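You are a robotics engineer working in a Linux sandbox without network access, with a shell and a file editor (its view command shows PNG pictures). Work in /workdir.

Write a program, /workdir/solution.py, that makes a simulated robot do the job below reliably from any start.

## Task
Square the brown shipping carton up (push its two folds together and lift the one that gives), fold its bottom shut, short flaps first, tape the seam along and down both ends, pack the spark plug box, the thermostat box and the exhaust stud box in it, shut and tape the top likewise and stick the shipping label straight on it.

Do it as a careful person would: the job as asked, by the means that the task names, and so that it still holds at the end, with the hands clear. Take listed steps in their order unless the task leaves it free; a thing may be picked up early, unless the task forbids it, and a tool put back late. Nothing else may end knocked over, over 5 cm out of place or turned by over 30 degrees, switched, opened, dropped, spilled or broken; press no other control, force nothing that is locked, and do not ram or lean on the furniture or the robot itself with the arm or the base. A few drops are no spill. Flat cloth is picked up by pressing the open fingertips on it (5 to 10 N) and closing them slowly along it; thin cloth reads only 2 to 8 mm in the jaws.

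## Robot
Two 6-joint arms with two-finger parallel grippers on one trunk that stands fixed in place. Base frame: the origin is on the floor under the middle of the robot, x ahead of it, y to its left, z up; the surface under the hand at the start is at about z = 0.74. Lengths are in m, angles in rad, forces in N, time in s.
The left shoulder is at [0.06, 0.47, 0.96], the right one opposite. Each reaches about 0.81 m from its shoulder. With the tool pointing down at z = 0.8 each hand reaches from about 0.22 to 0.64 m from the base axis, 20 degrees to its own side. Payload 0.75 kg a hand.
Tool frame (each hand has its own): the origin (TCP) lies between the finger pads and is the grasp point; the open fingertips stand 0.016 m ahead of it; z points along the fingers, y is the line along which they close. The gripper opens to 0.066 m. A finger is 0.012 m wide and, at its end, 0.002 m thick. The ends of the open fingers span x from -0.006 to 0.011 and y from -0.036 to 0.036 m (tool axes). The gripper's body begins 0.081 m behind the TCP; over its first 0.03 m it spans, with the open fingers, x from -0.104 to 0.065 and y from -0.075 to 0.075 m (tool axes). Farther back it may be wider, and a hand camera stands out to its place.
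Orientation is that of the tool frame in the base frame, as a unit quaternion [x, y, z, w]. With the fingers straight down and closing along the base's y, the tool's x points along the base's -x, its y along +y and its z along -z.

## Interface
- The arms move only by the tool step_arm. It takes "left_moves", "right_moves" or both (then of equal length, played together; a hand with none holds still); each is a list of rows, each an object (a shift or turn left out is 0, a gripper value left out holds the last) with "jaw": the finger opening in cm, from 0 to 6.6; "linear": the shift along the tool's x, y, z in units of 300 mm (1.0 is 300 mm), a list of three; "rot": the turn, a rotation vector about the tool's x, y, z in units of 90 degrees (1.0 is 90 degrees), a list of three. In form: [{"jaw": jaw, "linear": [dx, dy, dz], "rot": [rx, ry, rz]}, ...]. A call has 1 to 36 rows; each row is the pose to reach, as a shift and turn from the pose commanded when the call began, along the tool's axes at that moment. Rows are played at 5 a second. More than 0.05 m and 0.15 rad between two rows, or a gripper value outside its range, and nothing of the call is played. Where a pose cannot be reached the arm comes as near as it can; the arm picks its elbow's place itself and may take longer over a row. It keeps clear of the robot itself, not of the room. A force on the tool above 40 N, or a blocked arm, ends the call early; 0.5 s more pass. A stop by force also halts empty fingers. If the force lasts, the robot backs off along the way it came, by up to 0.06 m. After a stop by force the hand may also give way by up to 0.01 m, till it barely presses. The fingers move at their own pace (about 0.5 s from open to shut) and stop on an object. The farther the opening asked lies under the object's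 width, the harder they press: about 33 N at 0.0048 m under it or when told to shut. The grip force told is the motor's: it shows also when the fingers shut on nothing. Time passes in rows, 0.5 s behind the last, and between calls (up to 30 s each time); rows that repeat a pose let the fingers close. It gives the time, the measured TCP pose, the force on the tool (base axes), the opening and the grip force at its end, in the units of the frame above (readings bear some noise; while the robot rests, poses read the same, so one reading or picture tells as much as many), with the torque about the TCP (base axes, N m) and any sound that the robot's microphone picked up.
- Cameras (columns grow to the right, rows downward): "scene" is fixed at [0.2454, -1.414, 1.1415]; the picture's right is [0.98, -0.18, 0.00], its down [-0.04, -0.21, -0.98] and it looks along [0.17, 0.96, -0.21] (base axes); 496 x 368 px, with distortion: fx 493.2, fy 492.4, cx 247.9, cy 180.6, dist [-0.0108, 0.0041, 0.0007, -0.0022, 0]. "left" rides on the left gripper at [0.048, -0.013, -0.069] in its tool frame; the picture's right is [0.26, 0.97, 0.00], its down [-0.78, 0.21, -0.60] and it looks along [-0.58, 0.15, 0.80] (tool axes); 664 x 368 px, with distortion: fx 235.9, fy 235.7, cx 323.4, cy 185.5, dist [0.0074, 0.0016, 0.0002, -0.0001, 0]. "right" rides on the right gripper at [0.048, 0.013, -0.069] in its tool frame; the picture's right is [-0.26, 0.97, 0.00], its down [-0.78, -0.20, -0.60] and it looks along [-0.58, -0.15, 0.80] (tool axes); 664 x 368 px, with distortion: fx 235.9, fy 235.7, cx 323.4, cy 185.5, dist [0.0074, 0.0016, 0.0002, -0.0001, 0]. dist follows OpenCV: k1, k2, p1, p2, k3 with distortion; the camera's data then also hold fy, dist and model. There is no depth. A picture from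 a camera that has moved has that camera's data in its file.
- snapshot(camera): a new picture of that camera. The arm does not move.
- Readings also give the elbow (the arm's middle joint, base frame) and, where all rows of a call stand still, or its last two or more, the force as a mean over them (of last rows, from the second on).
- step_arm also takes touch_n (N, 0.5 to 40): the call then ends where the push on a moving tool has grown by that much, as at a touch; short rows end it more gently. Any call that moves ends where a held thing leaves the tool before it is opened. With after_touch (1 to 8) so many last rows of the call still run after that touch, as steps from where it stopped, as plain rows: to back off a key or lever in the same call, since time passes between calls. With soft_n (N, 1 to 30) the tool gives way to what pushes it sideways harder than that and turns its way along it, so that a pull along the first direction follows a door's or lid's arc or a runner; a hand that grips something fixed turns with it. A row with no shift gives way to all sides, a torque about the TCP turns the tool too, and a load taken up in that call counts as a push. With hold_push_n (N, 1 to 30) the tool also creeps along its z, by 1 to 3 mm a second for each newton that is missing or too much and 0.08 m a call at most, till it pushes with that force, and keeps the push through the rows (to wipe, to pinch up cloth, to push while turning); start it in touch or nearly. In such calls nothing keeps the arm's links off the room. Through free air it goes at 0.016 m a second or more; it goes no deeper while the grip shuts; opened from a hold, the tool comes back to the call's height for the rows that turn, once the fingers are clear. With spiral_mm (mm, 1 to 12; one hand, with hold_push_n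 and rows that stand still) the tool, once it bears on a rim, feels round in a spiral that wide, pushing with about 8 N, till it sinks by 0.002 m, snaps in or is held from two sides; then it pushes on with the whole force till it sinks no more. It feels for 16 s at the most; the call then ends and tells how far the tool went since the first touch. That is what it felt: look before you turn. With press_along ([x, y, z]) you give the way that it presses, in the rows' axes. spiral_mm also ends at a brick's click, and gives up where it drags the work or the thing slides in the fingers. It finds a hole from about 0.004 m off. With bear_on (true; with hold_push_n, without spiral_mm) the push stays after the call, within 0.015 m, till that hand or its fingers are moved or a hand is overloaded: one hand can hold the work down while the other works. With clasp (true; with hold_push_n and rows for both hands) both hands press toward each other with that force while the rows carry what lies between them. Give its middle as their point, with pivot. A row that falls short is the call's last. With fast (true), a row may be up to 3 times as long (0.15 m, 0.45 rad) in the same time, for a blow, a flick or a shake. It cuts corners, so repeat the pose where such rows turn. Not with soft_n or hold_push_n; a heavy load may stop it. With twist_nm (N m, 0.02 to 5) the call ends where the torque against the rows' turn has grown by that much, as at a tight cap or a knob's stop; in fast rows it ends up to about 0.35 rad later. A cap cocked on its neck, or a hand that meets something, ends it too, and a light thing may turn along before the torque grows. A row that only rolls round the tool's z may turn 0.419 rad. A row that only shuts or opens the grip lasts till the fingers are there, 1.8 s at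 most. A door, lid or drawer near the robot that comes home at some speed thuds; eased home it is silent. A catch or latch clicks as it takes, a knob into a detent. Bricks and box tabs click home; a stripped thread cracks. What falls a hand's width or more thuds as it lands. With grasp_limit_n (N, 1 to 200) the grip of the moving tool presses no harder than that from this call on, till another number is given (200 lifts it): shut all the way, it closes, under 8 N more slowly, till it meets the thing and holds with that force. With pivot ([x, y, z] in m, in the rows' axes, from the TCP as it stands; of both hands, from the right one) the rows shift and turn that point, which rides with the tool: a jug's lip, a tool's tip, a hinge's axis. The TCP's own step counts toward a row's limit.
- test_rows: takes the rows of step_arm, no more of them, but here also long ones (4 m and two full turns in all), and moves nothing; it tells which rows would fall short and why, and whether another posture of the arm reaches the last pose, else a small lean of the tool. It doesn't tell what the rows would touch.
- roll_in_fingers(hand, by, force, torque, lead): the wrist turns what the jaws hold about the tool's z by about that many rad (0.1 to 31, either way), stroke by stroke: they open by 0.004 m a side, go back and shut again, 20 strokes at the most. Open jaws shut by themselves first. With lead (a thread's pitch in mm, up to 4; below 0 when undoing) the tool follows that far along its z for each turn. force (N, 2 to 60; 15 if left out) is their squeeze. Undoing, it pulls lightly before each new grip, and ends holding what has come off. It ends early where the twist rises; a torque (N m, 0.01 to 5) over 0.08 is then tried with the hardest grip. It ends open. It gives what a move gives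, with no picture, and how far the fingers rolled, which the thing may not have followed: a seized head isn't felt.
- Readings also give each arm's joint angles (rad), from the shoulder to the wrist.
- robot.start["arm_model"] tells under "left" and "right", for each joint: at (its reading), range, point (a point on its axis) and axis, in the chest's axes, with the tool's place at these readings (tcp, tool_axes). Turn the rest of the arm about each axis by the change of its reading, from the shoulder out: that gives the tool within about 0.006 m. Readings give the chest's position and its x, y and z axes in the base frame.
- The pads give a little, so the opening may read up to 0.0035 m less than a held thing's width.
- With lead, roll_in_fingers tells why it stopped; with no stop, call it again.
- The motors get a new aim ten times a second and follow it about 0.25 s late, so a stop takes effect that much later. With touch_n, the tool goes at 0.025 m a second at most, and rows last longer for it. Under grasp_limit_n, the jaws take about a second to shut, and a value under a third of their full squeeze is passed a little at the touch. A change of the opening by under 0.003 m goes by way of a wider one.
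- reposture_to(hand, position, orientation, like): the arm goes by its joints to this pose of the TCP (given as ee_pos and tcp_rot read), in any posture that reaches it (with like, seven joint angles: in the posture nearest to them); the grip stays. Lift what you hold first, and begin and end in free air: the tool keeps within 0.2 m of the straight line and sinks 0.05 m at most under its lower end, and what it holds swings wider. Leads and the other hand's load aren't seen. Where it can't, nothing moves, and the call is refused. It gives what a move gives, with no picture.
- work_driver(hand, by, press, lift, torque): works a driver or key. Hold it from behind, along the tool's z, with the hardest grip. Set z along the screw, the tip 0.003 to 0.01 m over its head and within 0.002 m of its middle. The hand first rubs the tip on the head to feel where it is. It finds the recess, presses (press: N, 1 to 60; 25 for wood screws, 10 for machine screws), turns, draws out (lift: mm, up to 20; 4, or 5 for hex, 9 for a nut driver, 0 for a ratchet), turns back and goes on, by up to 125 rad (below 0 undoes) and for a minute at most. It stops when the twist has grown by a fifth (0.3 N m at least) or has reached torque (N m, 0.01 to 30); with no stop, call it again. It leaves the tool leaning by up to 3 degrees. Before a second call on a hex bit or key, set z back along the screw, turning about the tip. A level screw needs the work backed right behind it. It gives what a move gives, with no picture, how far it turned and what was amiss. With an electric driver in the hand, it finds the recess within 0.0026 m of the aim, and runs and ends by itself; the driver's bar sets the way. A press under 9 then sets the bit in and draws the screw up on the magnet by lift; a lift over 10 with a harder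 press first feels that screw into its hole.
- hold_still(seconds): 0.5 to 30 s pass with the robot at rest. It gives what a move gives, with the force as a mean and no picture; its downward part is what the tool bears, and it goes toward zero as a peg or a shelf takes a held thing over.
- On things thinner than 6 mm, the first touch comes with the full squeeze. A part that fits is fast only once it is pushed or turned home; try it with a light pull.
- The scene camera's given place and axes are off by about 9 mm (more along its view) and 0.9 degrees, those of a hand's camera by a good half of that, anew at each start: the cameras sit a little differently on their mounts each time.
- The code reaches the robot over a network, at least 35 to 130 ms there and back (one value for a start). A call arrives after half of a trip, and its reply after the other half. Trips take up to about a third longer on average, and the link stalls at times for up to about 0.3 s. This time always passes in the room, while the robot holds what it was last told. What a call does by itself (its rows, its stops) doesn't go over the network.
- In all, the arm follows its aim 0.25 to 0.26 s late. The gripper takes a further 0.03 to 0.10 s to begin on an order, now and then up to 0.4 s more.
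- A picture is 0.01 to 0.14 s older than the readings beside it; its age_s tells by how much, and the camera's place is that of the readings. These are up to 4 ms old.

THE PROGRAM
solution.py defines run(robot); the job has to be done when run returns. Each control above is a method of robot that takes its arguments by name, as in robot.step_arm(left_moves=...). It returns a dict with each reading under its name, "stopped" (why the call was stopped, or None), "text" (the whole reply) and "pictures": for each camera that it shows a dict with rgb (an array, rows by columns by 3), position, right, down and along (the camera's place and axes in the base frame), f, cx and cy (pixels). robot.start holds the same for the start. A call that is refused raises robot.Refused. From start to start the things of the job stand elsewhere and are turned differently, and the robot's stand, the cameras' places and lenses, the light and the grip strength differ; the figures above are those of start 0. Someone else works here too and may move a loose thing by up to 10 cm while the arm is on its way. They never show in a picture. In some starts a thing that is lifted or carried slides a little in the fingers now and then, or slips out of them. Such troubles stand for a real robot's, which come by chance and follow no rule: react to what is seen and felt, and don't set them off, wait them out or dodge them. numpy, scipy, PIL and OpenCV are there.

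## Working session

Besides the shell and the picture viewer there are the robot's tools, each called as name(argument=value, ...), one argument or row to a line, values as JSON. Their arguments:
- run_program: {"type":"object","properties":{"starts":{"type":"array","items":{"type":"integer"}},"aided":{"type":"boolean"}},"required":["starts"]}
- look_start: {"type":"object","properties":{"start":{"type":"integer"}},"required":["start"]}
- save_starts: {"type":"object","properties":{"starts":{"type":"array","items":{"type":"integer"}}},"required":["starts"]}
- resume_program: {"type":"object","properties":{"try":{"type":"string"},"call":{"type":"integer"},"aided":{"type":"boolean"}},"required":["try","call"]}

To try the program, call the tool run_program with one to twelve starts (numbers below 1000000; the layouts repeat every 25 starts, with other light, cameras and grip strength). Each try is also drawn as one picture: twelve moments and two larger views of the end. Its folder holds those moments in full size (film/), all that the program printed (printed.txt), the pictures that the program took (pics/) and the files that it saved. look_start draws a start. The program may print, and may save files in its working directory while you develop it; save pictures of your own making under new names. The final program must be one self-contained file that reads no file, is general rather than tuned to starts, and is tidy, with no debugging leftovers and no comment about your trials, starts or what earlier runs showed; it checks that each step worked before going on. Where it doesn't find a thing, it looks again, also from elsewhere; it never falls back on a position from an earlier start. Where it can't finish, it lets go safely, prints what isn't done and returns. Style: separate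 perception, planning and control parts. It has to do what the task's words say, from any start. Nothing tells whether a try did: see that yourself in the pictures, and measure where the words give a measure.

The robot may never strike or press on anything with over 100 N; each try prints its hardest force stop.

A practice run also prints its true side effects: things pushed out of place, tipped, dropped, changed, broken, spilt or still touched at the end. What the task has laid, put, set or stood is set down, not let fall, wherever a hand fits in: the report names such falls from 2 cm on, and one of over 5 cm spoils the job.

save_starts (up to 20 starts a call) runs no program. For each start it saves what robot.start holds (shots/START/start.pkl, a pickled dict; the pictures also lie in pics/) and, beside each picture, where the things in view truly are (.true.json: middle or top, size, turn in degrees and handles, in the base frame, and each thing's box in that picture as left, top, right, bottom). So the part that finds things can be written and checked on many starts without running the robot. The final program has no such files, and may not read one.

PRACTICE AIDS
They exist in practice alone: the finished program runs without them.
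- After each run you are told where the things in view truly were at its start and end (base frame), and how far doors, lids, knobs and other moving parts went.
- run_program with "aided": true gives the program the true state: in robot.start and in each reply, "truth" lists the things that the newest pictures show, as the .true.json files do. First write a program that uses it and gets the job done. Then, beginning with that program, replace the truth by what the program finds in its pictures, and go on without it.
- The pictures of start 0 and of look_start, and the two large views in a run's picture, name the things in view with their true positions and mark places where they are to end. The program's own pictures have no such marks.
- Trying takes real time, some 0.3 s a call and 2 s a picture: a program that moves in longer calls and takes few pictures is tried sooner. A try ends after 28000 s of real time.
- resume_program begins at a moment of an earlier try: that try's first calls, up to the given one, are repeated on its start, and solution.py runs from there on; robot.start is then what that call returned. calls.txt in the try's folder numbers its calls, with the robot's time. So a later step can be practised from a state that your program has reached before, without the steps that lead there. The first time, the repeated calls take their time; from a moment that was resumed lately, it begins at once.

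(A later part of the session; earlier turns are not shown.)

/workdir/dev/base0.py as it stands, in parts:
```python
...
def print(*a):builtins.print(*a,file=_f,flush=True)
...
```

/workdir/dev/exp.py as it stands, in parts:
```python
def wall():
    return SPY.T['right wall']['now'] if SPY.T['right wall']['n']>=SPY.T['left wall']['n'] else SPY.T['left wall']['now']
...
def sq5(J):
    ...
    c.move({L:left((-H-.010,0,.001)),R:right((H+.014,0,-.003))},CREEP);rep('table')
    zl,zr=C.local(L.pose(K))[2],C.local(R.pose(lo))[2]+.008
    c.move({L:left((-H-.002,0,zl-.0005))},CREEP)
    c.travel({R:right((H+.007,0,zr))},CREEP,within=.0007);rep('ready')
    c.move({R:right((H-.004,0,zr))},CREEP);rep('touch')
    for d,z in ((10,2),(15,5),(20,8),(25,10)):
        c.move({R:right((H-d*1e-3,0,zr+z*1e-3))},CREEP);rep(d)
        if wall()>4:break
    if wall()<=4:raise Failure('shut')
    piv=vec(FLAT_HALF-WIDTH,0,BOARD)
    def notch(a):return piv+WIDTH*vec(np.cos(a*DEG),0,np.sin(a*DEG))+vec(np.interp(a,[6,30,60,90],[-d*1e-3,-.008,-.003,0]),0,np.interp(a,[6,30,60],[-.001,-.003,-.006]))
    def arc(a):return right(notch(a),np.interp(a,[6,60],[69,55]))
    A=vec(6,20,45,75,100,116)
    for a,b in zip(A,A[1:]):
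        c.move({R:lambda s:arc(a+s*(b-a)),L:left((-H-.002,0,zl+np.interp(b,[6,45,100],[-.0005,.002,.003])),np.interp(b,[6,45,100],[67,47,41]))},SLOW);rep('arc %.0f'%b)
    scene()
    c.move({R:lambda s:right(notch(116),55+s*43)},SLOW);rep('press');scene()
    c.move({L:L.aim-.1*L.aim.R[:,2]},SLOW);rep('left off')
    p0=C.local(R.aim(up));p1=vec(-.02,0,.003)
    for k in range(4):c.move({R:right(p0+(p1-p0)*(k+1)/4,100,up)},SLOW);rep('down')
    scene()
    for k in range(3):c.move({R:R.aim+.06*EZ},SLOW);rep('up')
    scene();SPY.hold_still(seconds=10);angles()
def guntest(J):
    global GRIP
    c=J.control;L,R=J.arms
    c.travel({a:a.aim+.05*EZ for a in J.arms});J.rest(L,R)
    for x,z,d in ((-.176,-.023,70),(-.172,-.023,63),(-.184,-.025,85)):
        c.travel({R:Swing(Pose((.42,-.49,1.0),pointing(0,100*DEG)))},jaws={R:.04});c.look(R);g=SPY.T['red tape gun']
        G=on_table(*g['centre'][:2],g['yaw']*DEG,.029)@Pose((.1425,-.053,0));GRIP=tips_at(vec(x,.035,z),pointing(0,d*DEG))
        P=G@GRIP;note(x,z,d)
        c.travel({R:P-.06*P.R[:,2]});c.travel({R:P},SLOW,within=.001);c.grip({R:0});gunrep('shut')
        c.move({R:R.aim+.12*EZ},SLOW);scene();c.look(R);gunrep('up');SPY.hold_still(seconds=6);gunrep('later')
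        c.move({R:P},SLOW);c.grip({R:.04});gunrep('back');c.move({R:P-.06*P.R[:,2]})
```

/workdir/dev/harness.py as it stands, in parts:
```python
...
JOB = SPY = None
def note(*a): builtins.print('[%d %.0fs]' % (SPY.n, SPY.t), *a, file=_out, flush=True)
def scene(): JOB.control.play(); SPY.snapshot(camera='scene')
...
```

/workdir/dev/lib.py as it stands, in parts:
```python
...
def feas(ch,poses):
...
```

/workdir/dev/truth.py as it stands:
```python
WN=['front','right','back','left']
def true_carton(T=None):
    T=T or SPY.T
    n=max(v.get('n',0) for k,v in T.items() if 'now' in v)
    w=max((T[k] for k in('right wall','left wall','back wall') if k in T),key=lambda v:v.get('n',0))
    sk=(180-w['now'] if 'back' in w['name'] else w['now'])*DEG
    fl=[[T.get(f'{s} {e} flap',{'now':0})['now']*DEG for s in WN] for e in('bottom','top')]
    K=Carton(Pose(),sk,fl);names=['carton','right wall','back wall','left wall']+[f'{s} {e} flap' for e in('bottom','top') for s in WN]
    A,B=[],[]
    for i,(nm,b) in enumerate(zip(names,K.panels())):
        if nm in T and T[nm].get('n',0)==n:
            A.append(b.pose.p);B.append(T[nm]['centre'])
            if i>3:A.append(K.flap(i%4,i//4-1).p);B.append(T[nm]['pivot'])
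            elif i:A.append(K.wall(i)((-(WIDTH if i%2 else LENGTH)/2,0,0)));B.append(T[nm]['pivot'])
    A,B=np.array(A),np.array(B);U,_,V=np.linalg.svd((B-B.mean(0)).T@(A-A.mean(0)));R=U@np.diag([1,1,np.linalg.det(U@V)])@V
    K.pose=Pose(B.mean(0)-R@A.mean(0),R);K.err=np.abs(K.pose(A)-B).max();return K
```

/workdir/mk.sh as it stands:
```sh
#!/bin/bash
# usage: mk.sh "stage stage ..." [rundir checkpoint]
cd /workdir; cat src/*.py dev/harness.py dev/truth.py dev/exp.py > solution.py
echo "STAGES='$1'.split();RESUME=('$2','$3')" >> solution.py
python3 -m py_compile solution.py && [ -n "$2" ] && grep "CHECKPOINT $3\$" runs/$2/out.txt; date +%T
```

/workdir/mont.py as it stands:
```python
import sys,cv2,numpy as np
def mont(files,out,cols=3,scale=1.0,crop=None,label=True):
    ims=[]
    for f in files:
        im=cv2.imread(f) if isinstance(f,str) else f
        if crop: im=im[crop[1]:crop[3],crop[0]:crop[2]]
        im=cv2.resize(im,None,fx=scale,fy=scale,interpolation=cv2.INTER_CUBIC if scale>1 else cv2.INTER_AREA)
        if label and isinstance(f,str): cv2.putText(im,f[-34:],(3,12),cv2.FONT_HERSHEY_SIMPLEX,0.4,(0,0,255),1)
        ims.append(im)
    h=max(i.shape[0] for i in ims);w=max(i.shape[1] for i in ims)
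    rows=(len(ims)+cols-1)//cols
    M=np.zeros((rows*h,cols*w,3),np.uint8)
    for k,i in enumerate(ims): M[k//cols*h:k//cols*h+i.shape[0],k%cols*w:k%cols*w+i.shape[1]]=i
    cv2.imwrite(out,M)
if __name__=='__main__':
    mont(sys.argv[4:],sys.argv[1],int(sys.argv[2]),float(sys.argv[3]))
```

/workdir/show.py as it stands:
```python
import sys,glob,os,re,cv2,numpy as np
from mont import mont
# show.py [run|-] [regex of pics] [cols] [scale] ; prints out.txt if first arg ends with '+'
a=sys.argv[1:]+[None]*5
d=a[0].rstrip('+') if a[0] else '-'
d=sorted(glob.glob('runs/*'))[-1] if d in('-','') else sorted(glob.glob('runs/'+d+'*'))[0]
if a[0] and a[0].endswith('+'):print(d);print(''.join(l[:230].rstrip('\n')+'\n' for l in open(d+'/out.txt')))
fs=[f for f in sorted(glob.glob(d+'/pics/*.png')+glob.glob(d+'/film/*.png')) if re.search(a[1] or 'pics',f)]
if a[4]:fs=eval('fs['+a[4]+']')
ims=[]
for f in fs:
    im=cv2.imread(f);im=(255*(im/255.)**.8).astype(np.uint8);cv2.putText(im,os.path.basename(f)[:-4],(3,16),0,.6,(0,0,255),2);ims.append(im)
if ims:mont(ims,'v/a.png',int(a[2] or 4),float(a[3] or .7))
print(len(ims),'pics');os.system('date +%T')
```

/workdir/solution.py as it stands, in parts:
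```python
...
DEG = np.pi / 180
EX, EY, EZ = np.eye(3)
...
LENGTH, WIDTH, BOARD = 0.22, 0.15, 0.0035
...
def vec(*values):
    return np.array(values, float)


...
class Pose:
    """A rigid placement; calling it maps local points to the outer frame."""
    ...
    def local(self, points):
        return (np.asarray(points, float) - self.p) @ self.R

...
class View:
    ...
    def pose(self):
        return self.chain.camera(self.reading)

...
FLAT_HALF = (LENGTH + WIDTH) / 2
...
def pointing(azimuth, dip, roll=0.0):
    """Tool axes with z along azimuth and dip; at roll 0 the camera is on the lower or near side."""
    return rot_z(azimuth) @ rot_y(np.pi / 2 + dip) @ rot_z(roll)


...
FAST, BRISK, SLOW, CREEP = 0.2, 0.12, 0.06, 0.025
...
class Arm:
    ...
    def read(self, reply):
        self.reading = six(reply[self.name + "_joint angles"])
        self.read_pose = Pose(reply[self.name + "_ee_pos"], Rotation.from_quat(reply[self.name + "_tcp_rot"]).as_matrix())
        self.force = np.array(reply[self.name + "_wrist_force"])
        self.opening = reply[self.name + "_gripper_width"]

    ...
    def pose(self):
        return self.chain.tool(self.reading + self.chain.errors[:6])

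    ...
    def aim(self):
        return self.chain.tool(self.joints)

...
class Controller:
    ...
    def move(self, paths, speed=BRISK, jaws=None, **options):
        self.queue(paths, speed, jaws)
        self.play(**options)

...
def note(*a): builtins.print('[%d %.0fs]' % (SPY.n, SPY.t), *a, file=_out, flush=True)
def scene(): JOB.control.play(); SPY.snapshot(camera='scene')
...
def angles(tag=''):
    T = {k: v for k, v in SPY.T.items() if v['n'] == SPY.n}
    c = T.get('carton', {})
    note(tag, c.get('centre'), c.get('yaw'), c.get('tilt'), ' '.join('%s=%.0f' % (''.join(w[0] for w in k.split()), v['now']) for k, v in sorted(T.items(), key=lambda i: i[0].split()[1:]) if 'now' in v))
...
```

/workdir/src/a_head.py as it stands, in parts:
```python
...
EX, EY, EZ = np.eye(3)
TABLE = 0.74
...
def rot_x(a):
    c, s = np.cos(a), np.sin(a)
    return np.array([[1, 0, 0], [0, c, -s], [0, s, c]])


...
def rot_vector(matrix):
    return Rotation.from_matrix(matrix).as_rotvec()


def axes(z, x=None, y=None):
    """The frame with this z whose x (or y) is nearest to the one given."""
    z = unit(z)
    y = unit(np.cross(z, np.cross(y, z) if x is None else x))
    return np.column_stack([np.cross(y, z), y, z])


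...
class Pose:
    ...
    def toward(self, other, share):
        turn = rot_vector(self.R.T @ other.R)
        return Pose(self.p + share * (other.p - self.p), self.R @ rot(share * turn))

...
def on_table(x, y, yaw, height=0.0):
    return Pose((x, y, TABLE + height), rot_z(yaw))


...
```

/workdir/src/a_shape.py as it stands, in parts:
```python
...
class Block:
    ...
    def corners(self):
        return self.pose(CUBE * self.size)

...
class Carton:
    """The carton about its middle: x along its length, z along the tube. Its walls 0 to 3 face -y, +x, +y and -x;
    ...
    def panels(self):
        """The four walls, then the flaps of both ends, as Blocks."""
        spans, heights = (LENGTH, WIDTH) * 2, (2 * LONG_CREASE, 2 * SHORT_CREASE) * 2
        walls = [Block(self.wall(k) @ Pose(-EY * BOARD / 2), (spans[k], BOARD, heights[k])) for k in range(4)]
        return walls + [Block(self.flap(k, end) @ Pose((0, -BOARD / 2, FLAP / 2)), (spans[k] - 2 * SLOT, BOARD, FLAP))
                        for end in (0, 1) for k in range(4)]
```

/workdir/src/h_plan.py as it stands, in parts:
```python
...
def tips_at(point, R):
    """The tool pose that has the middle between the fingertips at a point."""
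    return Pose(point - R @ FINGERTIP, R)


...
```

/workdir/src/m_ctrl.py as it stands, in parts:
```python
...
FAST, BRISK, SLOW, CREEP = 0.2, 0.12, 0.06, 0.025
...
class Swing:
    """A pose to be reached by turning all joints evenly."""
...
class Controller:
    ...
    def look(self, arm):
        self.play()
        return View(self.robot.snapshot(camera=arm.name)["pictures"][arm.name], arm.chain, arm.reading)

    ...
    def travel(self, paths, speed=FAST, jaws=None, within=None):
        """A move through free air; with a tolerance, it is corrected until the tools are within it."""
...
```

```bash
cd /workdir && python3 show.py -+ 'pics.*scene' 4 0.9
```

```text
22:38:24
runs/020_start14
[37 68s] table [-196.3   -0.4    5.5] [198.6  -1.1   0.7] [146.  -1.  21.] [-17.  -6.  13.] [ -2. -16.  14.] wall 2.0 [-76.  -1.   2.] -72.0
[42 73s] ready [-188.6    1.     5.9] [192.4   0.2   9.5] [140.   0.  29.] [-13.  -4.   6.] [ 1.  1. -7.] wall 2.0 [-76.  -1.   2.] -72.0
[43 74s] touch [-188.6    1.     5.9] [184.6   1.5   9.6] [132.   2.  29.] [-10.  -2.   6.] [ 3.  8. -8.] wall 2.0 [-77.  -2.   2.] -72.0
[44 75s] 10 [-189.     0.9    4.8] [183.5   1.2   9.9] [131.   2.  29.] [-11.  -2.   7.] [ 8. 12. -9.] wall 2.0 [-77.  -2.   3.] -71.0
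[45 76s] 15 [-189.     0.9    4.8] [183.1   1.   14. ] [131.   2.  33.] [-12.  -2.   8.] [12. 18. -8.] wall 2.0 [-77.  -2.   4.] -71.0
[46 77s] 20 [-188.4    1.     5.3] [182.5   1.6  16.4] [130.   2.  35.] [-12.  -2.   8.] [14. 14. -8.] wall 4.9 [-77.  -2.   2.] -71.0
[47 79s] arc 20 [-188.1    1.6    7. ] [179.4   1.3  53. ] [128.   2.  75.] [-3.  2. 12.] [ 7. -2. -8.] wall 10.3 [-77.  -2.  10.] -71.0
[48 84s] arc 45 [-186.6    1.5    8.2] [146.    1.3 106.6] [ 97.   2. 135.] [1. 2. 4.] [ 4. -1. -8.] wall 44.1 [-75.  -1.   4.] -71.0
[49 87s] arc 75 [-187.8    2.3    7.9] [ 80.5   3.1 148.4] [ 34.   3. 180.] [-0.  1.  6.] [ 4. -3. -2.] wall 74.6 [-76.  -0.   5.] -71.0
[50 89s] arc 100 [-188.4    4.4    8.5] [ 21.3   5.6 155.1] [-25.   6. 187.] [-5.  1.  5.] [ 13. -20.  12.] wall 97.7 [-75.   1.   6.] -71.0
[51 90s] !! stopped in row 5 (right hand) the force on the tool passed its limit at 40 N (the readings are from after the stop); the commanded pose is now the measured one
[51 90s] Traceback (most recent call last):
  File "solution.py", line 970, in run
    (getattr(JOB, name) if hasattr(JOB, name) else lambda: globals()[name](JOB))()
  File "solution.py", line 970, in <lambda>
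    (getattr(JOB, name) if hasattr(JOB, name) else lambda: globals()[name](JOB))()
  File "solution.py", line 1046, in sq5
    c.move({R:lambda s:arc(a+s*(b-a)),L:left((-H-.002,0,zl+np.interp(b,[6,45,100],[-.0005,.002,.003])),np.interp(b,[6,45,100],[67,47,41]))},SLOW);rep('arc %.0f'%b)
  File "solution.py", line 857, in move
    self.play(**options)
  File "solution.py", line 853, in play
    raise Blocked(trouble)
<run_path>.Blocked: stopped in row 5 (right hand): the force on the tool passed its limit at 40 N (the readings are from after the stop); the commanded pose is now the measured one


1 pics
```

View /workdir/v/a.png

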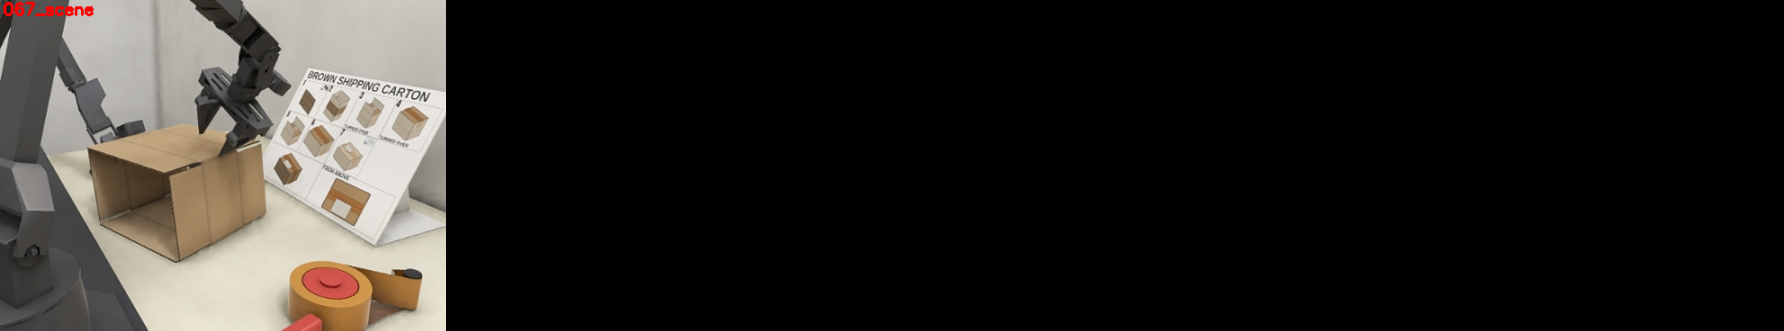

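```bash
cd /workdir && python3 - <<'EOF'
s=open('dev/exp.py').read()
s=s.replace("A=vec(6,20,45,75,100,116)","A=vec(6,20,45,75,94)")
a=s.index("    scene()\n    c.move({R:lambda s:right(notch(116)");b=s.index("def guntest")
s=s[:a]+'''def over5(J):
    c=J.control;L,R=J.arms;C=J.C;az=C.yaw;K=vec(-.001,0,.016);W=.055;piv=vec(FLAT_HALF-WIDTH,0,BOARD)
    sg=np.sign(pointing(az+np.pi,1,90*DEG)[2,1]);up=vec(.004,sg*(W/2+.001),.016);lo=vec(.004,-sg*W/2,.016)
    def right(p,dip=69,pt=lo):
        RR=pointing(az+np.pi,dip*DEG,90*DEG);return Pose(C(p)-RR@pt,RR)
    def rep(t):note(t,(C.local(R.pose(lo))*1e3).round(1),(C.local(R.pose(up))*1e3).round(),((R.pose.p-R.aim.p)@C.R*1e3).round(),(R.force@C.R).round(),'wall',wall(),(C.local(SPY.T['carton']['centre'])*1e3).round(),SPY.T['carton']['yaw'])
    def top(a,press,shift=0):return right(piv+WIDTH*vec(np.cos(a*DEG),0,np.sin(a*DEG))+vec(shift-W,0,BOARD-press),np.interp(a,[94,110],[92,100]),up)
    p=C.local(R.aim(lo))
    c.move({R:lambda s:right(p,55+s*31)},SLOW);rep('land')
    c.move({R:top(94,.015)},CREEP);rep('press');scene()
    c.move({L:L.aim-.1*L.aim.R[:,2]},SLOW);rep('left off')
    A=vec(94,110,130,155,179);S=[0,0,.03,.08,.12]
    for a,b in zip(A,A[1:]):c.move({R:lambda s:top(a+s*(b-a),np.interp(b,[110,179],[.015,.006]),np.interp(a+s*(b-a),A,S))},SLOW);rep(b)
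    scene()
    for k in range(3):c.move({R:R.aim+.06*EZ},SLOW);rep('up')
    scene();SPY.hold_still(seconds=10);angles()
'''+s[b:]
open('dev/exp.py','w').write(s)
EOF
./mk.sh "calibrate sq5 over5 guntest" 006_start14 calibrate; sed -i "s/if wall()<=4:raise/if wall()<=4 and SPY.t>50:raise/" solution.py; python3 dev/dry.py
```

```text
[31 56s] CHECKPOINT calibrate
22:38:43
ck sq5 45
ck over5 59
ck guntest 97
s] cpu 0.2
[97 121s] CHECKPOINT guntest
```

resume_program(
  try="006_start14",
  call=31,
  aided=true,
)

```text
start 14: the program ran to its end; ended at 104 s after 30 calls; force stops 1, the hardest at 51 N; side effects: pc carton back is still touched; picture: runs/021_start14/film.png
truly, at the start (base frame, m): brown shipping carton middle [0.38, -0.102, 0.742], turned -72.0 degrees; spark plug box middle [0.412, 0.134, 0.76], turned -172.0 degrees; brown shipping carton inside top [0.338, -0.117, 0.818], turned -72.0 degrees; thermostat box middle [0.337, 0.244, 0.76], turned -13.0 degrees; exhaust stud box middle [0.561, 0.061, 0.755], turned 36.0 degrees; shipping label middle [0.55, 0.197, 0.815], turned -88.0 degrees; brown shipping carton left wall middle [0.369, -0.069, 0.748], turned to 2.0 degrees (shut 90.0, open 0.0); brown shipping carton left bottom flap middle [0.288, -0.096, 0.748], turned to 0.0 degrees (shut 90.0, open 0.0); brown shipping carton front bottom flap middle [0.296, -0.131, 0.742], turned to 0.0 degrees (shut 90.0, open 0.0); brown shipping carton left top flap middle [0.449, -0.042, 0.748], turned to 0.0 degrees (shut 90.0, open 0.0); brown shipping carton front top flap middle [0.464, -0.074, 0.742], turned to 0.0 degrees (shut 90.0, open 0.0); brown shipping carton back wall middle [0.427, -0.245, 0.751],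 turned to 178.0 degrees (shut 90.0, open 0.0); brown shipping carton back bottom flap middle [0.343, -0.273, 0.751], turned to 0.0 degrees (shut 90.0, open 0.0); brown shipping carton back top flap middle [0.512, -0.216, 0.751], turned to 0.0 degrees (shut 90.0, open 0.0); brown shipping carton right wall middle [0.439, -0.278, 0.744], turned to 2.0 degrees (shut 90.0, open 0.0); brown shipping carton right bottom flap middle [0.358, -0.305, 0.744], turned to -0.0 degrees (shut 90.0, open 0.0)
truly, at the end (base frame, m): brown shipping carton middle [0.399, -0.136, 0.742], turned -71.0 degrees; spark plug box middle [0.412, 0.134, 0.76], turned -172.0 degrees; brown shipping carton inside top [0.357, -0.15, 0.818], turned -71.0 degrees; exhaust stud box middle [0.561, 0.061, 0.755], turned 36.0 degrees; shipping label middle [0.55, 0.197, 0.815], turned -88.0 degrees; brown shipping carton left wall middle [0.346, 0.019, 0.796], turned to 134.8 degrees (shut 90.0, open 0.0); brown shipping carton back wall middle [0.365, -0.036, 0.852], turned to 45.2 degrees (shut 90.0, open 0.0); brown shipping carton left bottom flap middle [0.266, -0.008, 0.796], turned to 0.0 degrees (shut 90.0, open 0.0); brown shipping carton right wall middle [0.418, -0.191, 0.798], turned to 134.8 degrees (shut 90.0, open 0.0); brown shipping carton back top flap middle [0.449, -0.007, 0.852], turned to 0.0 degrees (shut 90.0, open 0.0); brown shipping carton left top flap middle [0.426, 0.047, 0.796], turned to 0.0 degrees (shut 90.0, open 0.0); brown shipping carton back bottom flap middle [0.281, -0.064, 0.852], turned to 0.0 degrees (shut 90.0, open 0.0); brown shipping carton right top flap middle [0.498, -0.164, 0.798], turned to -0.0 degrees (shut 90.0, open 0.0); brown shipping carton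 right bottom flap middle [0.337, -0.219, 0.798], turned to -0.0 degrees (shut 90.0, open 0.0); brown shipping carton front top flap middle [0.483, -0.107, 0.742], turned to 0.3 degrees (shut 90.0, open 0.0); brown shipping carton front bottom flap middle [0.315, -0.165, 0.742], turned to 0.3 degrees (shut 90.0, open 0.0)
truly, parts that move: brown shipping carton left wall turns from 90 (shut) to 0 (open) degrees: 2 at the start, 2 to 134.9 on the way, 134.8 at the end; brown shipping carton left bottom flap turns from 90 (shut) to 0 (open) degrees: 0 at the start, 0 to 0 on the way, 0 at the end; brown shipping carton front bottom flap turns from 90 (shut) to 0 (open) degrees: 0 at the start, 0 to 0.3 on the way, 0.3 at the end; brown shipping carton left top flap turns from 90 (shut) to 0 (open) degrees: 0 at the start, 0 to 0 on the way, 0 at the end; brown shipping carton front top flap turns from 90 (shut) to 0 (open) degrees: 0 at the start, 0 to 0.3 on the way, 0.3 at the end; brown shipping carton back wall turns from 90 (shut) to 0 (open) degrees: 178 at the start, 45.1 to 178 on the way, 45.2 at the end; brown shipping carton back bottom flap turns from 90 (shut) to 0 (open) degrees: 0 at the start, 0 to 0 on the way, 0 at the end; brown shipping carton back top flap turns from 90 (shut) to 0 (open) degrees: 0 at the start, 0 to 0 on the way, 0 at the end
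ck sq5 51
row 6 (right hand): the force on the tool passed its limit at 51 N (the readings are from after the stop); the commanded pose is now the measured one
```

```bash
cd /workdir && python3 show.py -+ 'pics.*scene' 3 0.9
```

```text
22:40:37
runs/021_start14
[37 68s] table [-195.9   -0.3    5.8] [198.5  -0.6   0.7] [146.  -0.  21.] [-16.  -6.  13.] [ 0. -8. 14.] wall 2.0 [-76.  -1.   2.] -72.0
[42 73s] ready [-189.1    0.8    5.7] [192.1   1.5  10.4] [140.   1.  30.] [-11.  -4.   4.] [ 0. -3. -6.] wall 2.0 [-76.  -1.   2.] -72.0
[43 74s] touch [-189.3    0.8    5.1] [184.    2.5  10.1] [132.   3.  30.] [-11.  -3.   4.] [ 4. 15. -7.] wall 2.0 [-77.  -2.   2.] -71.0
[44 75s] 10 [-188.6    1.1    5.7] [183.7   2.   10.3] [131.   3.  30.] [-11.  -3.   6.] [ 9. 16. -9.] wall 2.0 [-78.  -3.   3.] -71.0
[45 76s] 15 [-188.6    1.1    5.7] [182.9   2.2  14.5] [130.   3.  34.] [-10.  -2.   6.] [12. 17. -7.] wall 2.0 [-78.  -3.   3.] -71.0
[46 77s] 20 [-189.     0.9    5.6] [182.5   1.7  16.7] [130.   2.  36.] [-10.  -2.   7.] [12. 10. -8.] wall 2.0 [-79.  -2.   4.] -71.0
[47 78s] 25 [-189.1    0.8    5.5] [181.2   2.7  19.1] [129.   3.  38.] [-11.  -2.   9.] [16. 10. -9.] wall 5.3 [-79.  -2.   2.] -71.0
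[48 80s] arc 20 [-188.5    1.6    7. ] [176.    2.6  54.7] [124.   2.  77.] [-3.  2. 11.] [ 8.  1. -9.] wall 17.0 [-79.  -2.   5.] -71.0
[49 85s] arc 45 [-187.6    2.1    8.4] [145.8   2.3 106.6] [ 97.   3. 135.] [-3.  1.  6.] [ 5. -0. -7.] wall 43.8 [-76.  -2.   4.] -71.0
[50 88s] arc 75 [-187.8    3.1    8.1] [ 81.    4.1 147.9] [ 35.   4. 180.] [-3.  1.  8.] [ 4. -1. -2.] wall 74.3 [-76.  -0.   5.] -71.0
[51 90s] arc 94 [-187.2    3.5    8.9] [ 26.9   4.  155. ] [-19.   4. 187.] [2. 1. 3.] [  4. -14.   8.] wall 95.8 [-75.  -1.   5.] -71.0
[51 90s] cpu 0.2
[51 90s] CHECKPOINT sq5
[52 94s] land [ 27.1   4.7 156.3] [-29.   5. 161.] [3. 5. 9.] [  6. -13.   6.] wall 95.9 [-74.   0.   5.] -71.0
[53 96s] press [ 24.    5.9 160.6] [-32.   6. 159.] [-1.  5. 18.] [  4. -12.  14.] wall 97.0 [-74.   0.   5.] -71.0
[55 99s] left off [ 23.7   5.8 158.7] [-32.   6. 157.] [-2.  5. 16.] [ 3. -7. 14.] wall 95.8 [-72.   1.   2.] -71.0
[56 100s] 110.0 [-20.1   4.9 155.5] [-75.   5. 147.] [-4.  5. 13.] [  6. -15.   7.] wall 113.0 [-72.   1.   2.] -71.0
[57 102s] 130.0 [-34.    5.8 127. ] [-89.   6. 118.] [-3.  6.  8.] [-4.  4.  8.] wall 133.1 [-42.   2.   2.] -72.0
[58 104s] !! stopped in row 6 (right hand) the force on the tool passed its limit at 51 N (the readings are from after the stop); the commanded pose is now the measured one
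[58 104s] Traceback (most recent call last):
  File "solution.py", line 970, in run
    (getattr(JOB, name) if hasattr(JOB, name) else lambda: globals()[name](JOB))()
  File "solution.py", line 970, in <lambda>
    (getattr(JOB, name) if hasattr(JOB, name) else lambda: globals()[name](JOB))()
  File "solution.py", line 1059, in over5
    for a,b in zip(A,A[1:]):c.move({R:lambda s:top(a+s*(b-a),np.interp(b,[110,179],[.015,.006]),np.interp(a+s*(b-a),A,S))},SLOW);rep(b)
  File "solution.py", line 857, in move
    self.play(**options)
  File "solution.py", line 853, in play
    raise Blocked(trouble)
<run_path>.Blocked: stopped in row 6 (right hand): the force on the tool passed its limit at 51 N (the readings are from after the stop); the commanded pose is now the measured one


2 pics
```

View /workdir/v/a.png

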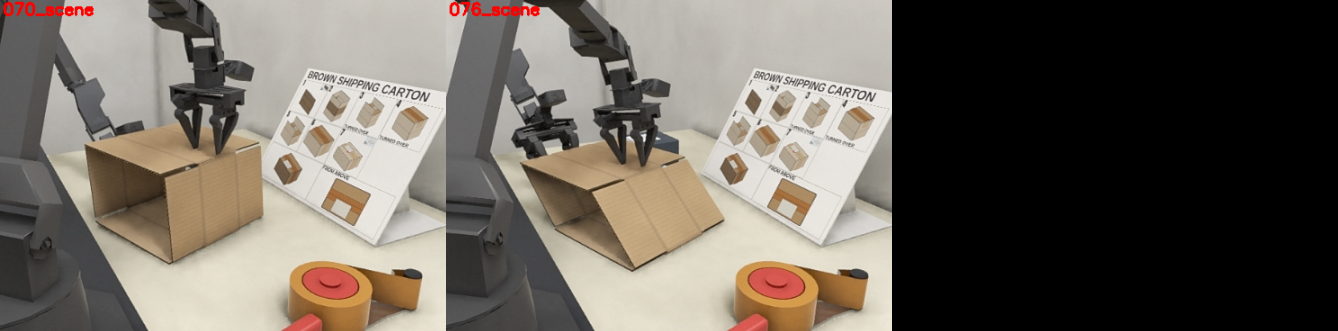

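```bash
cd /workdir && cat > dev/t4.py <<'EOF'
exec(open('/workdir/dev/lib.py').read())
def lying(x,y,yaw,sk):
    return Carton(on_table(x,y,yaw*DEG,BOARD+WIDTH/2*np.sin(sk*DEG))@Pose(R=rot_x(np.pi/2)),sk*DEG)
def hand(K,k,u,v,tau,flip=1):
    sg=1 if k==3 else -1
    R=axes(vec(sg*np.cos(tau),-np.sin(tau),0),x=-EY*flip)
    return tips_at(K.wall(k)((u*-sg,-BOARD,v)),K.pose.R@R)
for y in(-.1,-.03):
  for yaw0,yaw1 in((-72,-72),(-90,-90),(-90,-65),(-105,-90)):
    for t1 in (0,-25):
      K0=lying(.41,y,yaw0,65);P1=on_table(.41,y,yaw1*DEG,.127)
      S=np.linspace(0,1,10)
      for ch,k in((LC,3),(RC,1)):
        print(y,yaw0,yaw1,t1,ch.name[0],feas(ch,[hand(Carton(K0.pose.toward(P1,s)+.05*np.sin(s*np.pi)*EZ,K0.skew),k,.03,0,(35+(t1-35)*s)*DEG) for s in S]))
EOF
python3 dev/t4.py
```

```text
-0.1 -72 -72 0 l 1: span 0.39-0.41 108..147 21..67 -133..-76 jump 14 | -1: span 0.39-0.41 -71..-32 -67..-21 46..103 jump 14
-0.1 -72 -72 0 r 1: span 0.45-0.52 57..81 72..103 -129..-47 jump 12 | -1: fail ....xxxxxx
-0.1 -72 -72 -25 l 1: fail ........xx | -1: span 0.37-0.41 -62..10 -69..-21 46..85 jump 11
-0.1 -72 -72 -25 r 1: span 0.40-0.50 58..101 72..98 -129..-62 jump 10 | -1: fail ....xx....
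-0.1 -90 -90 0 l 1: span 0.46-0.49 79..117 39..70 -113..-56 jump 10 | -1: span 0.46-0.49 -100..-62 -70..-39 66..123 jump 10
-0.1 -90 -90 0 r 1: span 0.36-0.42 70..93 56..89 -136..-64 jump 12 | -1: span 0.36-0.42 -109..-86 -89..-56 43..115 jump 12
-0.1 -90 -90 -25 l 1: span 0.41-0.47 81..155 39..68 -113..-78 jump 10 | -1: span 0.41-0.47 -98..-24 -68..-39 66..101 jump 10
-0.1 -90 -90 -25 r 1: span 0.31-0.39 74..123 56..88 -136..-80 jump 10 | -1: span 0.31-0.39 -105..-56 -88..-56 43..99 jump 10
-0.1 -90 -65 0 l 1: span 0.38-0.46 81..161 39..68 -113..-82 jump 10 | -1: span 0.38-0.46 -98..-18 -68..-39 66..97 jump 10
-0.1 -90 -65 0 r 1: span 0.36-0.53 63..79 56..103 -136..-39 jump 16 | -1: fail ......xxxx
-0.1 -90 -65 -25 l 1: fail .......xx. | -1: span 0.37-0.46 -98..24 -74..-39 66..80 jump 16
-0.1 -90 -65 -25 r 1: span 0.36-0.46 69..95 56..93 -136..-55 jump 13 | -1: span 0.36-0.46 -110..-84 -93..-56 43..124 jump 13
-0.1 -105 -90 0 l 1: span 0.47-0.54 65..117 57..76 -106..-56 jump 8 | -1: span 0.47-0.54 -114..-62 -76..-57 73..123 jump 8
-0.1 -105 -90 0 r 1: span 0.28-0.39 79..99 45..88 -146..-64 jump 17 | -1: span 0.28-0.39 -100..-80 -88..-45 33..115 jump 17
-0.1 -105 -90 -25 l 1: span 0.41-0.53 65..155 57..74 -106..-78 jump 12 | -1: span 0.41-0.53 -114..-24 -74..-57 73..101 jump 12
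-0.1 -105 -90 -25 r 1: span 0.28-0.34 87..123 45..85 -146..-80 jump 13 | -1: span 0.28-0.34 -92..-56 -85..-45 33..99 jump 13
-0.03 -72 -72 0 l 1: span 0.35-0.37 106..140 28..74 -141..-77 jump 15 | -1: span 0.35-0.37 -73..-39 -74..-28 38..102 jump 15
-0.03 -72 -72 0 r 1: span 0.47-0.54 61..87 67..97 -123..-44 jump 12 | -1: fail ......x...
-0.03 -72 -72 -25 l 1: fail ........xx | -1: span 0.32-0.36 -64..2 -77..-28 38..89 jump 11
-0.03 -72 -72 -25 r 1: span 0.42-0.51 62..110 67..93 -123..-62 jump 10 | -1: span 0.42-0.51 -117..-69 -93..-67 56..117 jump 10
-0.03 -90 -90 0 l 1: span 0.42-0.46 80..112 43..76 -123..-59 jump 11 | -1: span 0.42-0.46 -99..-67 -76..-43 56..120 jump 11
-0.03 -90 -90 0 r 1: span 0.38-0.43 76..102 50..84 -131..-63 jump 12 | -1: span 0.38-0.43 -103..-77 -84..-50 48..116 jump 12
-0.03 -90 -90 -25 l 1: span 0.37-0.44 83..148 43..75 -123..-78 jump 10 | -1: span 0.37-0.44 -96..-31 -75..-43 56..101 jump 10
-0.03 -90 -90 -25 r 1: span 0.32-0.41 80..136 50..83 -131..-79 jump 10 | -1: span 0.32-0.41 -99..-43 -83..-50 48..100 jump 10
-0.03 -90 -65 0 l 1: span 0.33-0.42 83..153 43..75 -123..-83 jump 10 | -1: span 0.33-0.42 -96..-26 -75..-43 56..96 jump 10
-0.03 -90 -65 0 r 1: fail .........x | -1: fail ........xx
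-0.03 -90 -65 -25 l 1: fail ........x. | -1: span 0.32-0.42 -96..16 -83..-43 56..85 jump 16
-0.03 -90 -65 -25 r 1: span 0.38-0.47 74..102 50..87 -131..-54 jump 13 | -1: span 0.38-0.47 -105..-77 -87..-50 48..125 jump 13
-0.03 -105 -90 0 l 1: span 0.43-0.51 66..112 59..81 -116..-59 jump 9 | -1: span 0.43-0.51 -113..-67 -81..-59 63..120 jump 9
-0.03 -105 -90 0 r 1: span 0.31-0.40 86..108 38..83 -143..-63 jump 18 | -1: span 0.31-0.40 -93..-71 -83..-38 36..116 jump 18
-0.03 -105 -90 -25 l 1: span 0.37-0.50 66..148 59..80 -116..-78 jump 11 | -1: span 0.37-0.50 -113..-31 -80..-59 63..101 jump 11
-0.03 -105 -90 -25 r 1: span 0.31-0.35 96..136 38..80 -143..-79 jump 13 | -1: span 0.31-0.35 -83..-43 -80..-38 36..100 jump 13
```

```bash
cd /workdir && python3 - <<'EOF'
s=open('dev/exp.py').read()
a=s.index("    A=vec(94,110,130,155,179)");b=s.index("def guntest")
s=s[:a]+'''    A=vec(94,110,130,110,90,70);S=[0,0,.02,.02,.02,.02];Pr=[.015,.015,.008,.004,.002,0]
    for k in range(5):c.move({R:lambda s:top(*[np.interp(k+s,range(6),X) for X in(A,Pr,S)])},SLOW);rep(A[k+1])
    c.move({R:R.aim+.06*EZ},SLOW);rep('up')
    scene();SPY.hold_still(seconds=5);angles()
def clasp_hand(K,k,u,v,tau,gap,flip=1):
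    sg=1 if k==3 else -1;W=K.wall(k)
    R=K.pose.R@axes(vec(sg*np.cos(tau),-np.sin(tau),0),x=-EY*flip)
    return Pose(W((u*-sg,-BOARD-gap-.005*abs(R[:,0]@W.R[:,1]),v))-R@vec(.004,0,.016),R)
def krep(t):
    K=true_carton();note(t,K.pose.p.round(3),'rv',(rot_vector(K.pose.R)/DEG).round(),'skew %.0f'%(K.skew/DEG),(K.flaps/DEG).round().astype(int).tolist(),*[(((a.pose.p-a.aim.p)*1e3).round(),a.force.round()) for a in JOB.arms])
def stand1(J):
    c=J.control;L,R=J.arms;K0=true_carton();WK={L:3,R:1}
    c.travel({a:Swing(clasp_hand(K0,WK[a],.035,0,30*DEG,.07)+.08*EZ) for a in J.arms},jaws={L:.06,R:.06})
    c.travel({a:clasp_hand(K0,WK[a],.035,0,30*DEG,.012) for a in J.arms},BRISK,within=.002);K0=true_carton();krep('near')
    c.move({a:clasp_hand(K0,WK[a],.035,0,30*DEG,-.009) for a in J.arms},CREEP);krep('clasp');scene()
    P0=K0.pose;P1=on_table(.41,-.08,-90*DEG,.127)
    def at(s):
        K=Carton(P0.toward(P1,s),K0.skew);low=min(b.corners[:,2].min() for b in K.panels())
        K.pose=K.pose+(TABLE+.02-low)*EZ;return K
    c.move({a:a.aim+.02*EZ for a in J.arms},SLOW);krep('lift')
    for k in range(3):
        c.move({a:(lambda s,a=a:clasp_hand(at((k+s)/3),WK[a],.035,0,30*DEG*(1-(k+s)/3),-.009)) for a in J.arms},BRISK);krep('turn');scene()
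    c.move({a:a.aim-.02*EZ for a in J.arms},CREEP);krep('down')
    c.move({a:a.aim-.04*a.aim.R[:,2] for a in J.arms},SLOW);krep('free');scene()
'''+s[b:]
open('dev/exp.py','w').write(s)
s=open('dev/harness.py').read()
s=s.replace("def note(*a): builtins.print('[%d %.0fs]' % (SPY.n, SPY.t), *a, file=_out, flush=True)","import re\ndef note(*a): builtins.print('[%d %.0fs]' % (SPY.n, SPY.t), re.sub(r'(?<=\\S) +', ' ', re.sub(r'array|np.float64|\\.(?=[ \\],])|(?<=\\[) +', '', ' '.join(map(str, a)))), file=_out, flush=True)")
open('dev/harness.py','w').write(s)
EOF
./mk.sh "sq5 over5 stand1" 021_start14 sq5; python3 dev/dry.py
```

```text
[51 90s] CHECKPOINT sq5
22:42:56
ck over5 63
ck stand1 78
44s] cpu 0.3
[78 44s] CHECKPOINT stand1
```

resume_program(
  try="021_start14",
  call=51,
  aided=true,
)

```text
start 14: the program ran to its end; ended at 139 s after 27 calls; force stops 0; side effects: none; picture: runs/022_start14/film.png
truly, at the start (base frame, m): brown shipping carton middle [0.38, -0.102, 0.742], turned -72.0 degrees; spark plug box middle [0.412, 0.134, 0.76], turned -172.0 degrees; brown shipping carton inside top [0.338, -0.117, 0.818], turned -72.0 degrees; thermostat box middle [0.337, 0.244, 0.76], turned -13.0 degrees; exhaust stud box middle [0.561, 0.061, 0.755], turned 36.0 degrees; shipping label middle [0.55, 0.197, 0.815], turned -88.0 degrees; brown shipping carton left wall middle [0.369, -0.069, 0.748], turned to 2.0 degrees (shut 90.0, open 0.0); brown shipping carton left bottom flap middle [0.288, -0.096, 0.748], turned to 0.0 degrees (shut 90.0, open 0.0); brown shipping carton front bottom flap middle [0.296, -0.131, 0.742], turned to 0.0 degrees (shut 90.0, open 0.0); brown shipping carton left top flap middle [0.449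, -0.042, 0.748], turned to 0.0 degrees (shut 90.0, open 0.0); brown shipping carton front top flap middle [0.464, -0.074, 0.742], turned to 0.0 degrees (shut 90.0, open 0.0); brown shipping carton back wall middle [0.427, -0.245, 0.751], turned to 178.0 degrees (shut 90.0, open 0.0); brown shipping carton back bottom flap middle [0.343, -0.273, 0.751], turned to 0.0 degrees (shut 90.0, open 0.0); brown shipping carton back top flap middle [0.512, -0.216, 0.751], turned to 0.0 degrees (shut 90.0, open 0.0); brown shipping carton right wall middle [0.439, -0.278, 0.744], turned to 2.0 degrees (shut 90.0, open 0.0); brown shipping carton right bottom flap middle [0.358, -0.305, 0.744], turned to -0.0 degrees (shut 90.0, open 0.0)
truly, at the end (base frame, m): brown shipping carton middle [0.378, 0.014, 0.742], turned -82.0 degrees; spark plug box middle [0.411, 0.178, 0.76], turned -175.0 degrees; thermostat box middle [0.337, 0.244, 0.76], turned -13.0 degrees; exhaust stud box middle [0.561, 0.061, 0.755], turned 36.0 degrees; shipping label middle [0.55, 0.197, 0.815], turned -88.0 degrees; brown shipping carton left top flap middle [0.454, 0.082, 0.797], turned to 0.1 degrees (shut 90.0, open 0.0); brown shipping carton left wall middle [0.37, 0.07, 0.797], turned to 43.6 degrees (shut 90.0, open 0.0); brown shipping carton front top flap middle [0.466, 0.027, 0.742], turned to 0.4 degrees (shut 90.0, open 0.0); brown shipping carton right wall middle [0.402, -0.15, 0.794], turned to 43.6 degrees (shut 90.0, open 0.0); brown shipping carton right top flap middle [0.486, -0.138, 0.794], turned to -0.0 degrees (shut 90.0, open 0.0); brown shipping carton back top flap middle [0.482, -0.081, 0.849], turned to 0.0 degrees (shut 90.0, open 0.0); brown shipping carton back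 wall middle [0.394, -0.094, 0.849], turned to 136.4 degrees (shut 90.0, open 0.0); brown shipping carton right bottom flap middle [0.318, -0.163, 0.794], turned to -0.0 degrees (shut 90.0, open 0.0); brown shipping carton left bottom flap middle [0.286, 0.058, 0.797], turned to 0.0 degrees (shut 90.0, open 0.0); brown shipping carton back bottom flap middle [0.306, -0.107, 0.849], turned to 0.1 degrees (shut 90.0, open 0.0); brown shipping carton front bottom flap middle [0.29, 0.001, 0.742], turned to 0.4 degrees (shut 90.0, open 0.0)
truly, parts that move: brown shipping carton left wall turns from 90 (shut) to 0 (open) degrees: 2 at the start, 2 to 132 on the way, 43.6 at the end; brown shipping carton left bottom flap turns from 90 (shut) to 0 (open) degrees: 0 at the start, 0 to 0 on the way, 0 at the end; brown shipping carton front bottom flap turns from 90 (shut) to 0 (open) degrees: 0 at the start, 0 to 0.4 on the way, 0.4 at the end; brown shipping carton left top flap turns from 90 (shut) to 0 (open) degrees: 0 at the start, 0 to 0.1 on the way, 0.1 at the end; brown shipping carton front top flap turns from 90 (shut) to 0 (open) degrees: 0 at the start, 0 to 0.4 on the way, 0.4 at the end; brown shipping carton back wall turns from 90 (shut) to 0 (open) degrees: 178 at the start, 48 to 178 on the way, 136.4 at the end; brown shipping carton back bottom flap turns from 90 (shut) to 0 (open) degrees: 0 at the start, 0 to 0.1 on the way, 0.1 at the end; brown shipping carton back top flap turns from 90 (shut) to 0 (open) degrees: 0 at the start, 0 to 0 on the way, 0 at the end
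ck over5 63
ck stand1 78
```

```bash
cd /workdir && python3 show.py -+ 'pics.*scene' 4 0.9
```

```text
22:45:47
runs/022_start14
[52 94s] land [27.2 6 155.9] [-29 7 160] [3 6 9] [5 -10 5] wall 95.9 [-74 1 5] -70.0
[53 96s] press [24.6 6.6 160.5] [-31 7 159] [-1 6 17] [6 -17 12] wall 97.0 [-74 1 5] -70.0
[55 99s] left off [23.7 7 158.9] [-32 7 158] [-2 7 16] [5 -11 12] wall 95.7 [-73 2 2] -71.0
[56 100s] 110.0 [-19.7 5.9 156.1] [-75 7 148] [-3 6 14] [5 -14 8] wall 112.7 [-73 2 2] -71.0
[57 102s] 130.0 [-42.4 5.1 130 ] [-98 6 121] [-1 5 7] [6 -11 4] wall 132.0 [-52 1 2] -71.0
[58 104s] 110.0 [6.1 4.7 159.3] [-49 6 149] [2 5 6] [-11 19 -1] wall 111.1 [-49 0 2] -71.0
[59 106s] 90.0 [58.2 3.9 161 ] [2 4 159] [2 4 4] [-7 19 0] wall 82.2 [-49 0 2] -71.0
[60 108s] 70.0 [108.8 3.7 153.2] [53 4 151] [1 4 3] [-5 20 -2] wall 72.0 [-49 0 2] -71.0
[61 110s] up [111.5 1.7 212.8] [56 3 210] [4 2 3] [-0 -1 -8] wall 72.0 [-49 0 2] -71.0
[63 116s]  [0.39, -0.127, 0.742] -71.0 0 lbf=0 fbf=0 bbf=0 rbf=-0 ltf=0 btf=0 rtf=-0 lw=72 bw=108 rw=72
[63 116s] cpu 0.1
[63 116s] CHECKPOINT over5
[65 122s] near [0.397 -0.149 0.815] rv [77 -55 -55] skew 72 [[0, 0, 0, 0], [0, 0, 0, 0]] (([-0, 1, 1]), ([-7, 11, 6])) (([2, -0, 1]), ([6, -1, 6]))
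[66 124s] clasp [0.399 -0.152 0.831] rv [71 -61 -47] skew 55 [[0, 0, 0, 0], [0, 0, 0, 0]] (([1, 1, -1]), ([-9, 15, 4])) (([0, -3, -2]), ([16, -1, -9]))
[68 126s] lift [0.397 -0.15 0.839] rv [69 -62 -45] skew 55 [[0, 0, 0, 0], [0, 0, 0, 0]] (([-1, 1, -13]), ([3, -0, -9])) (([1, -2, -2]), ([-2, -1, -10]))
[69 128s] turn [0.403 -0.111 0.813] rv [77 -56 -56] skew 67 [[0, 0, 0, 0], [0, 0, 0, 0]] (([-0, -1, -5]), ([-10, 7, 1])) (([1, -2, 0]), ([-17, -1, 3]))
[71 131s] turn [0.402 -0.109 0.813] rv [77 -56 -56] skew 67 [[0, 0, 0, 0], [0, 0, 0, 0]] (([1, -1, 2]), ([-14, 7, 5])) (([1, -1, 2]), ([7, -2, 8]))
[73 134s] turn [0.389 -0.057 0.794] rv [73 -63 -64] skew 42 [[0, 0, 0, 0], [0, 0, 0, 0]] (([2, -1, 1]), ([4, -3, 5])) (([0, -1, 2]), ([5, -2, 5]))
[75 136s] down [0.387 -0.048 0.785] rv [73 -63 -63] skew 33 [[0, 0, 0, 0], [0, 0, 0, 0]] (([2, -1, 1]), ([-11, 7, 8])) (([2, 0, 3]), ([-10, -3, 9]))
[76 138s] free [0.386 -0.04 0.796] rv [73 -63 -63] skew 43 [[0, 0, 0, 0], [0, 0, 0, 0]] (([-0, -1, -8]), ([12, -8, -11])) (([-2, 2, -0]), ([12, 3, -11]))
[77 138s] cpu 0.4
[78 139s] CHECKPOINT stand1

7 pics
```

View /workdir/v/a.png

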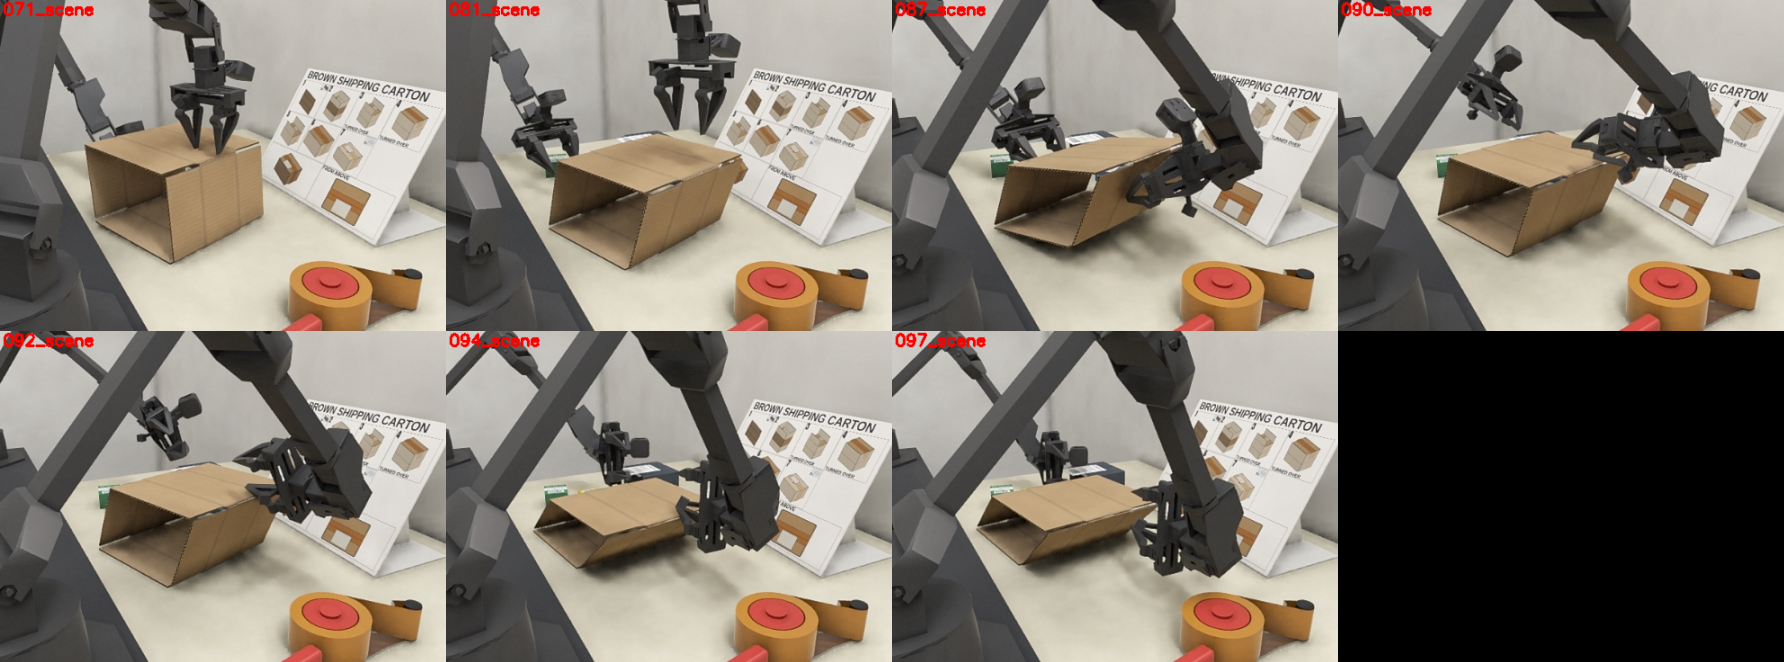

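```bash
cd /workdir && python3 - <<'EOF'
s=open('dev/exp.py').read()
s=s.replace("WK={L:3,R:1}\n","WK={L:3,R:1};U={L:-.018,R:.032}\n").replace("WK[a],.035,","WK[a],U[a],").replace("-.009","-.015")
s=s.replace("    c.move({a:clasp_hand(K0,WK[a],U[a],0,30*DEG,-.015) for a in J.arms},CREEP);krep('clasp');scene()","    for g in(-.003,-.009,-.015):c.move({a:clasp_hand(K0,WK[a],U[a],0,30*DEG,g) for a in J.arms},CREEP);krep('clasp')\n    scene();c.look(L);c.look(R)")
s=s.replace("*[(((a.pose.p-a.aim.p)*1e3).round(),a.force.round()) for a in JOB.arms]","*[x for a in JOB.arms for x in(a.name[0],((a.pose.p-a.aim.p)*1e3).round(),a.force.round())]")
open('dev/exp.py','w').write(s)
EOF
./mk.sh "over5 stand1" 022_start14 over5; python3 dev/dry.py
```

```text
[63 116s] CHECKPOINT over5
22:46:07
ck stand1 82
24s] cpu 0.4
[82 25s] CHECKPOINT stand1
```

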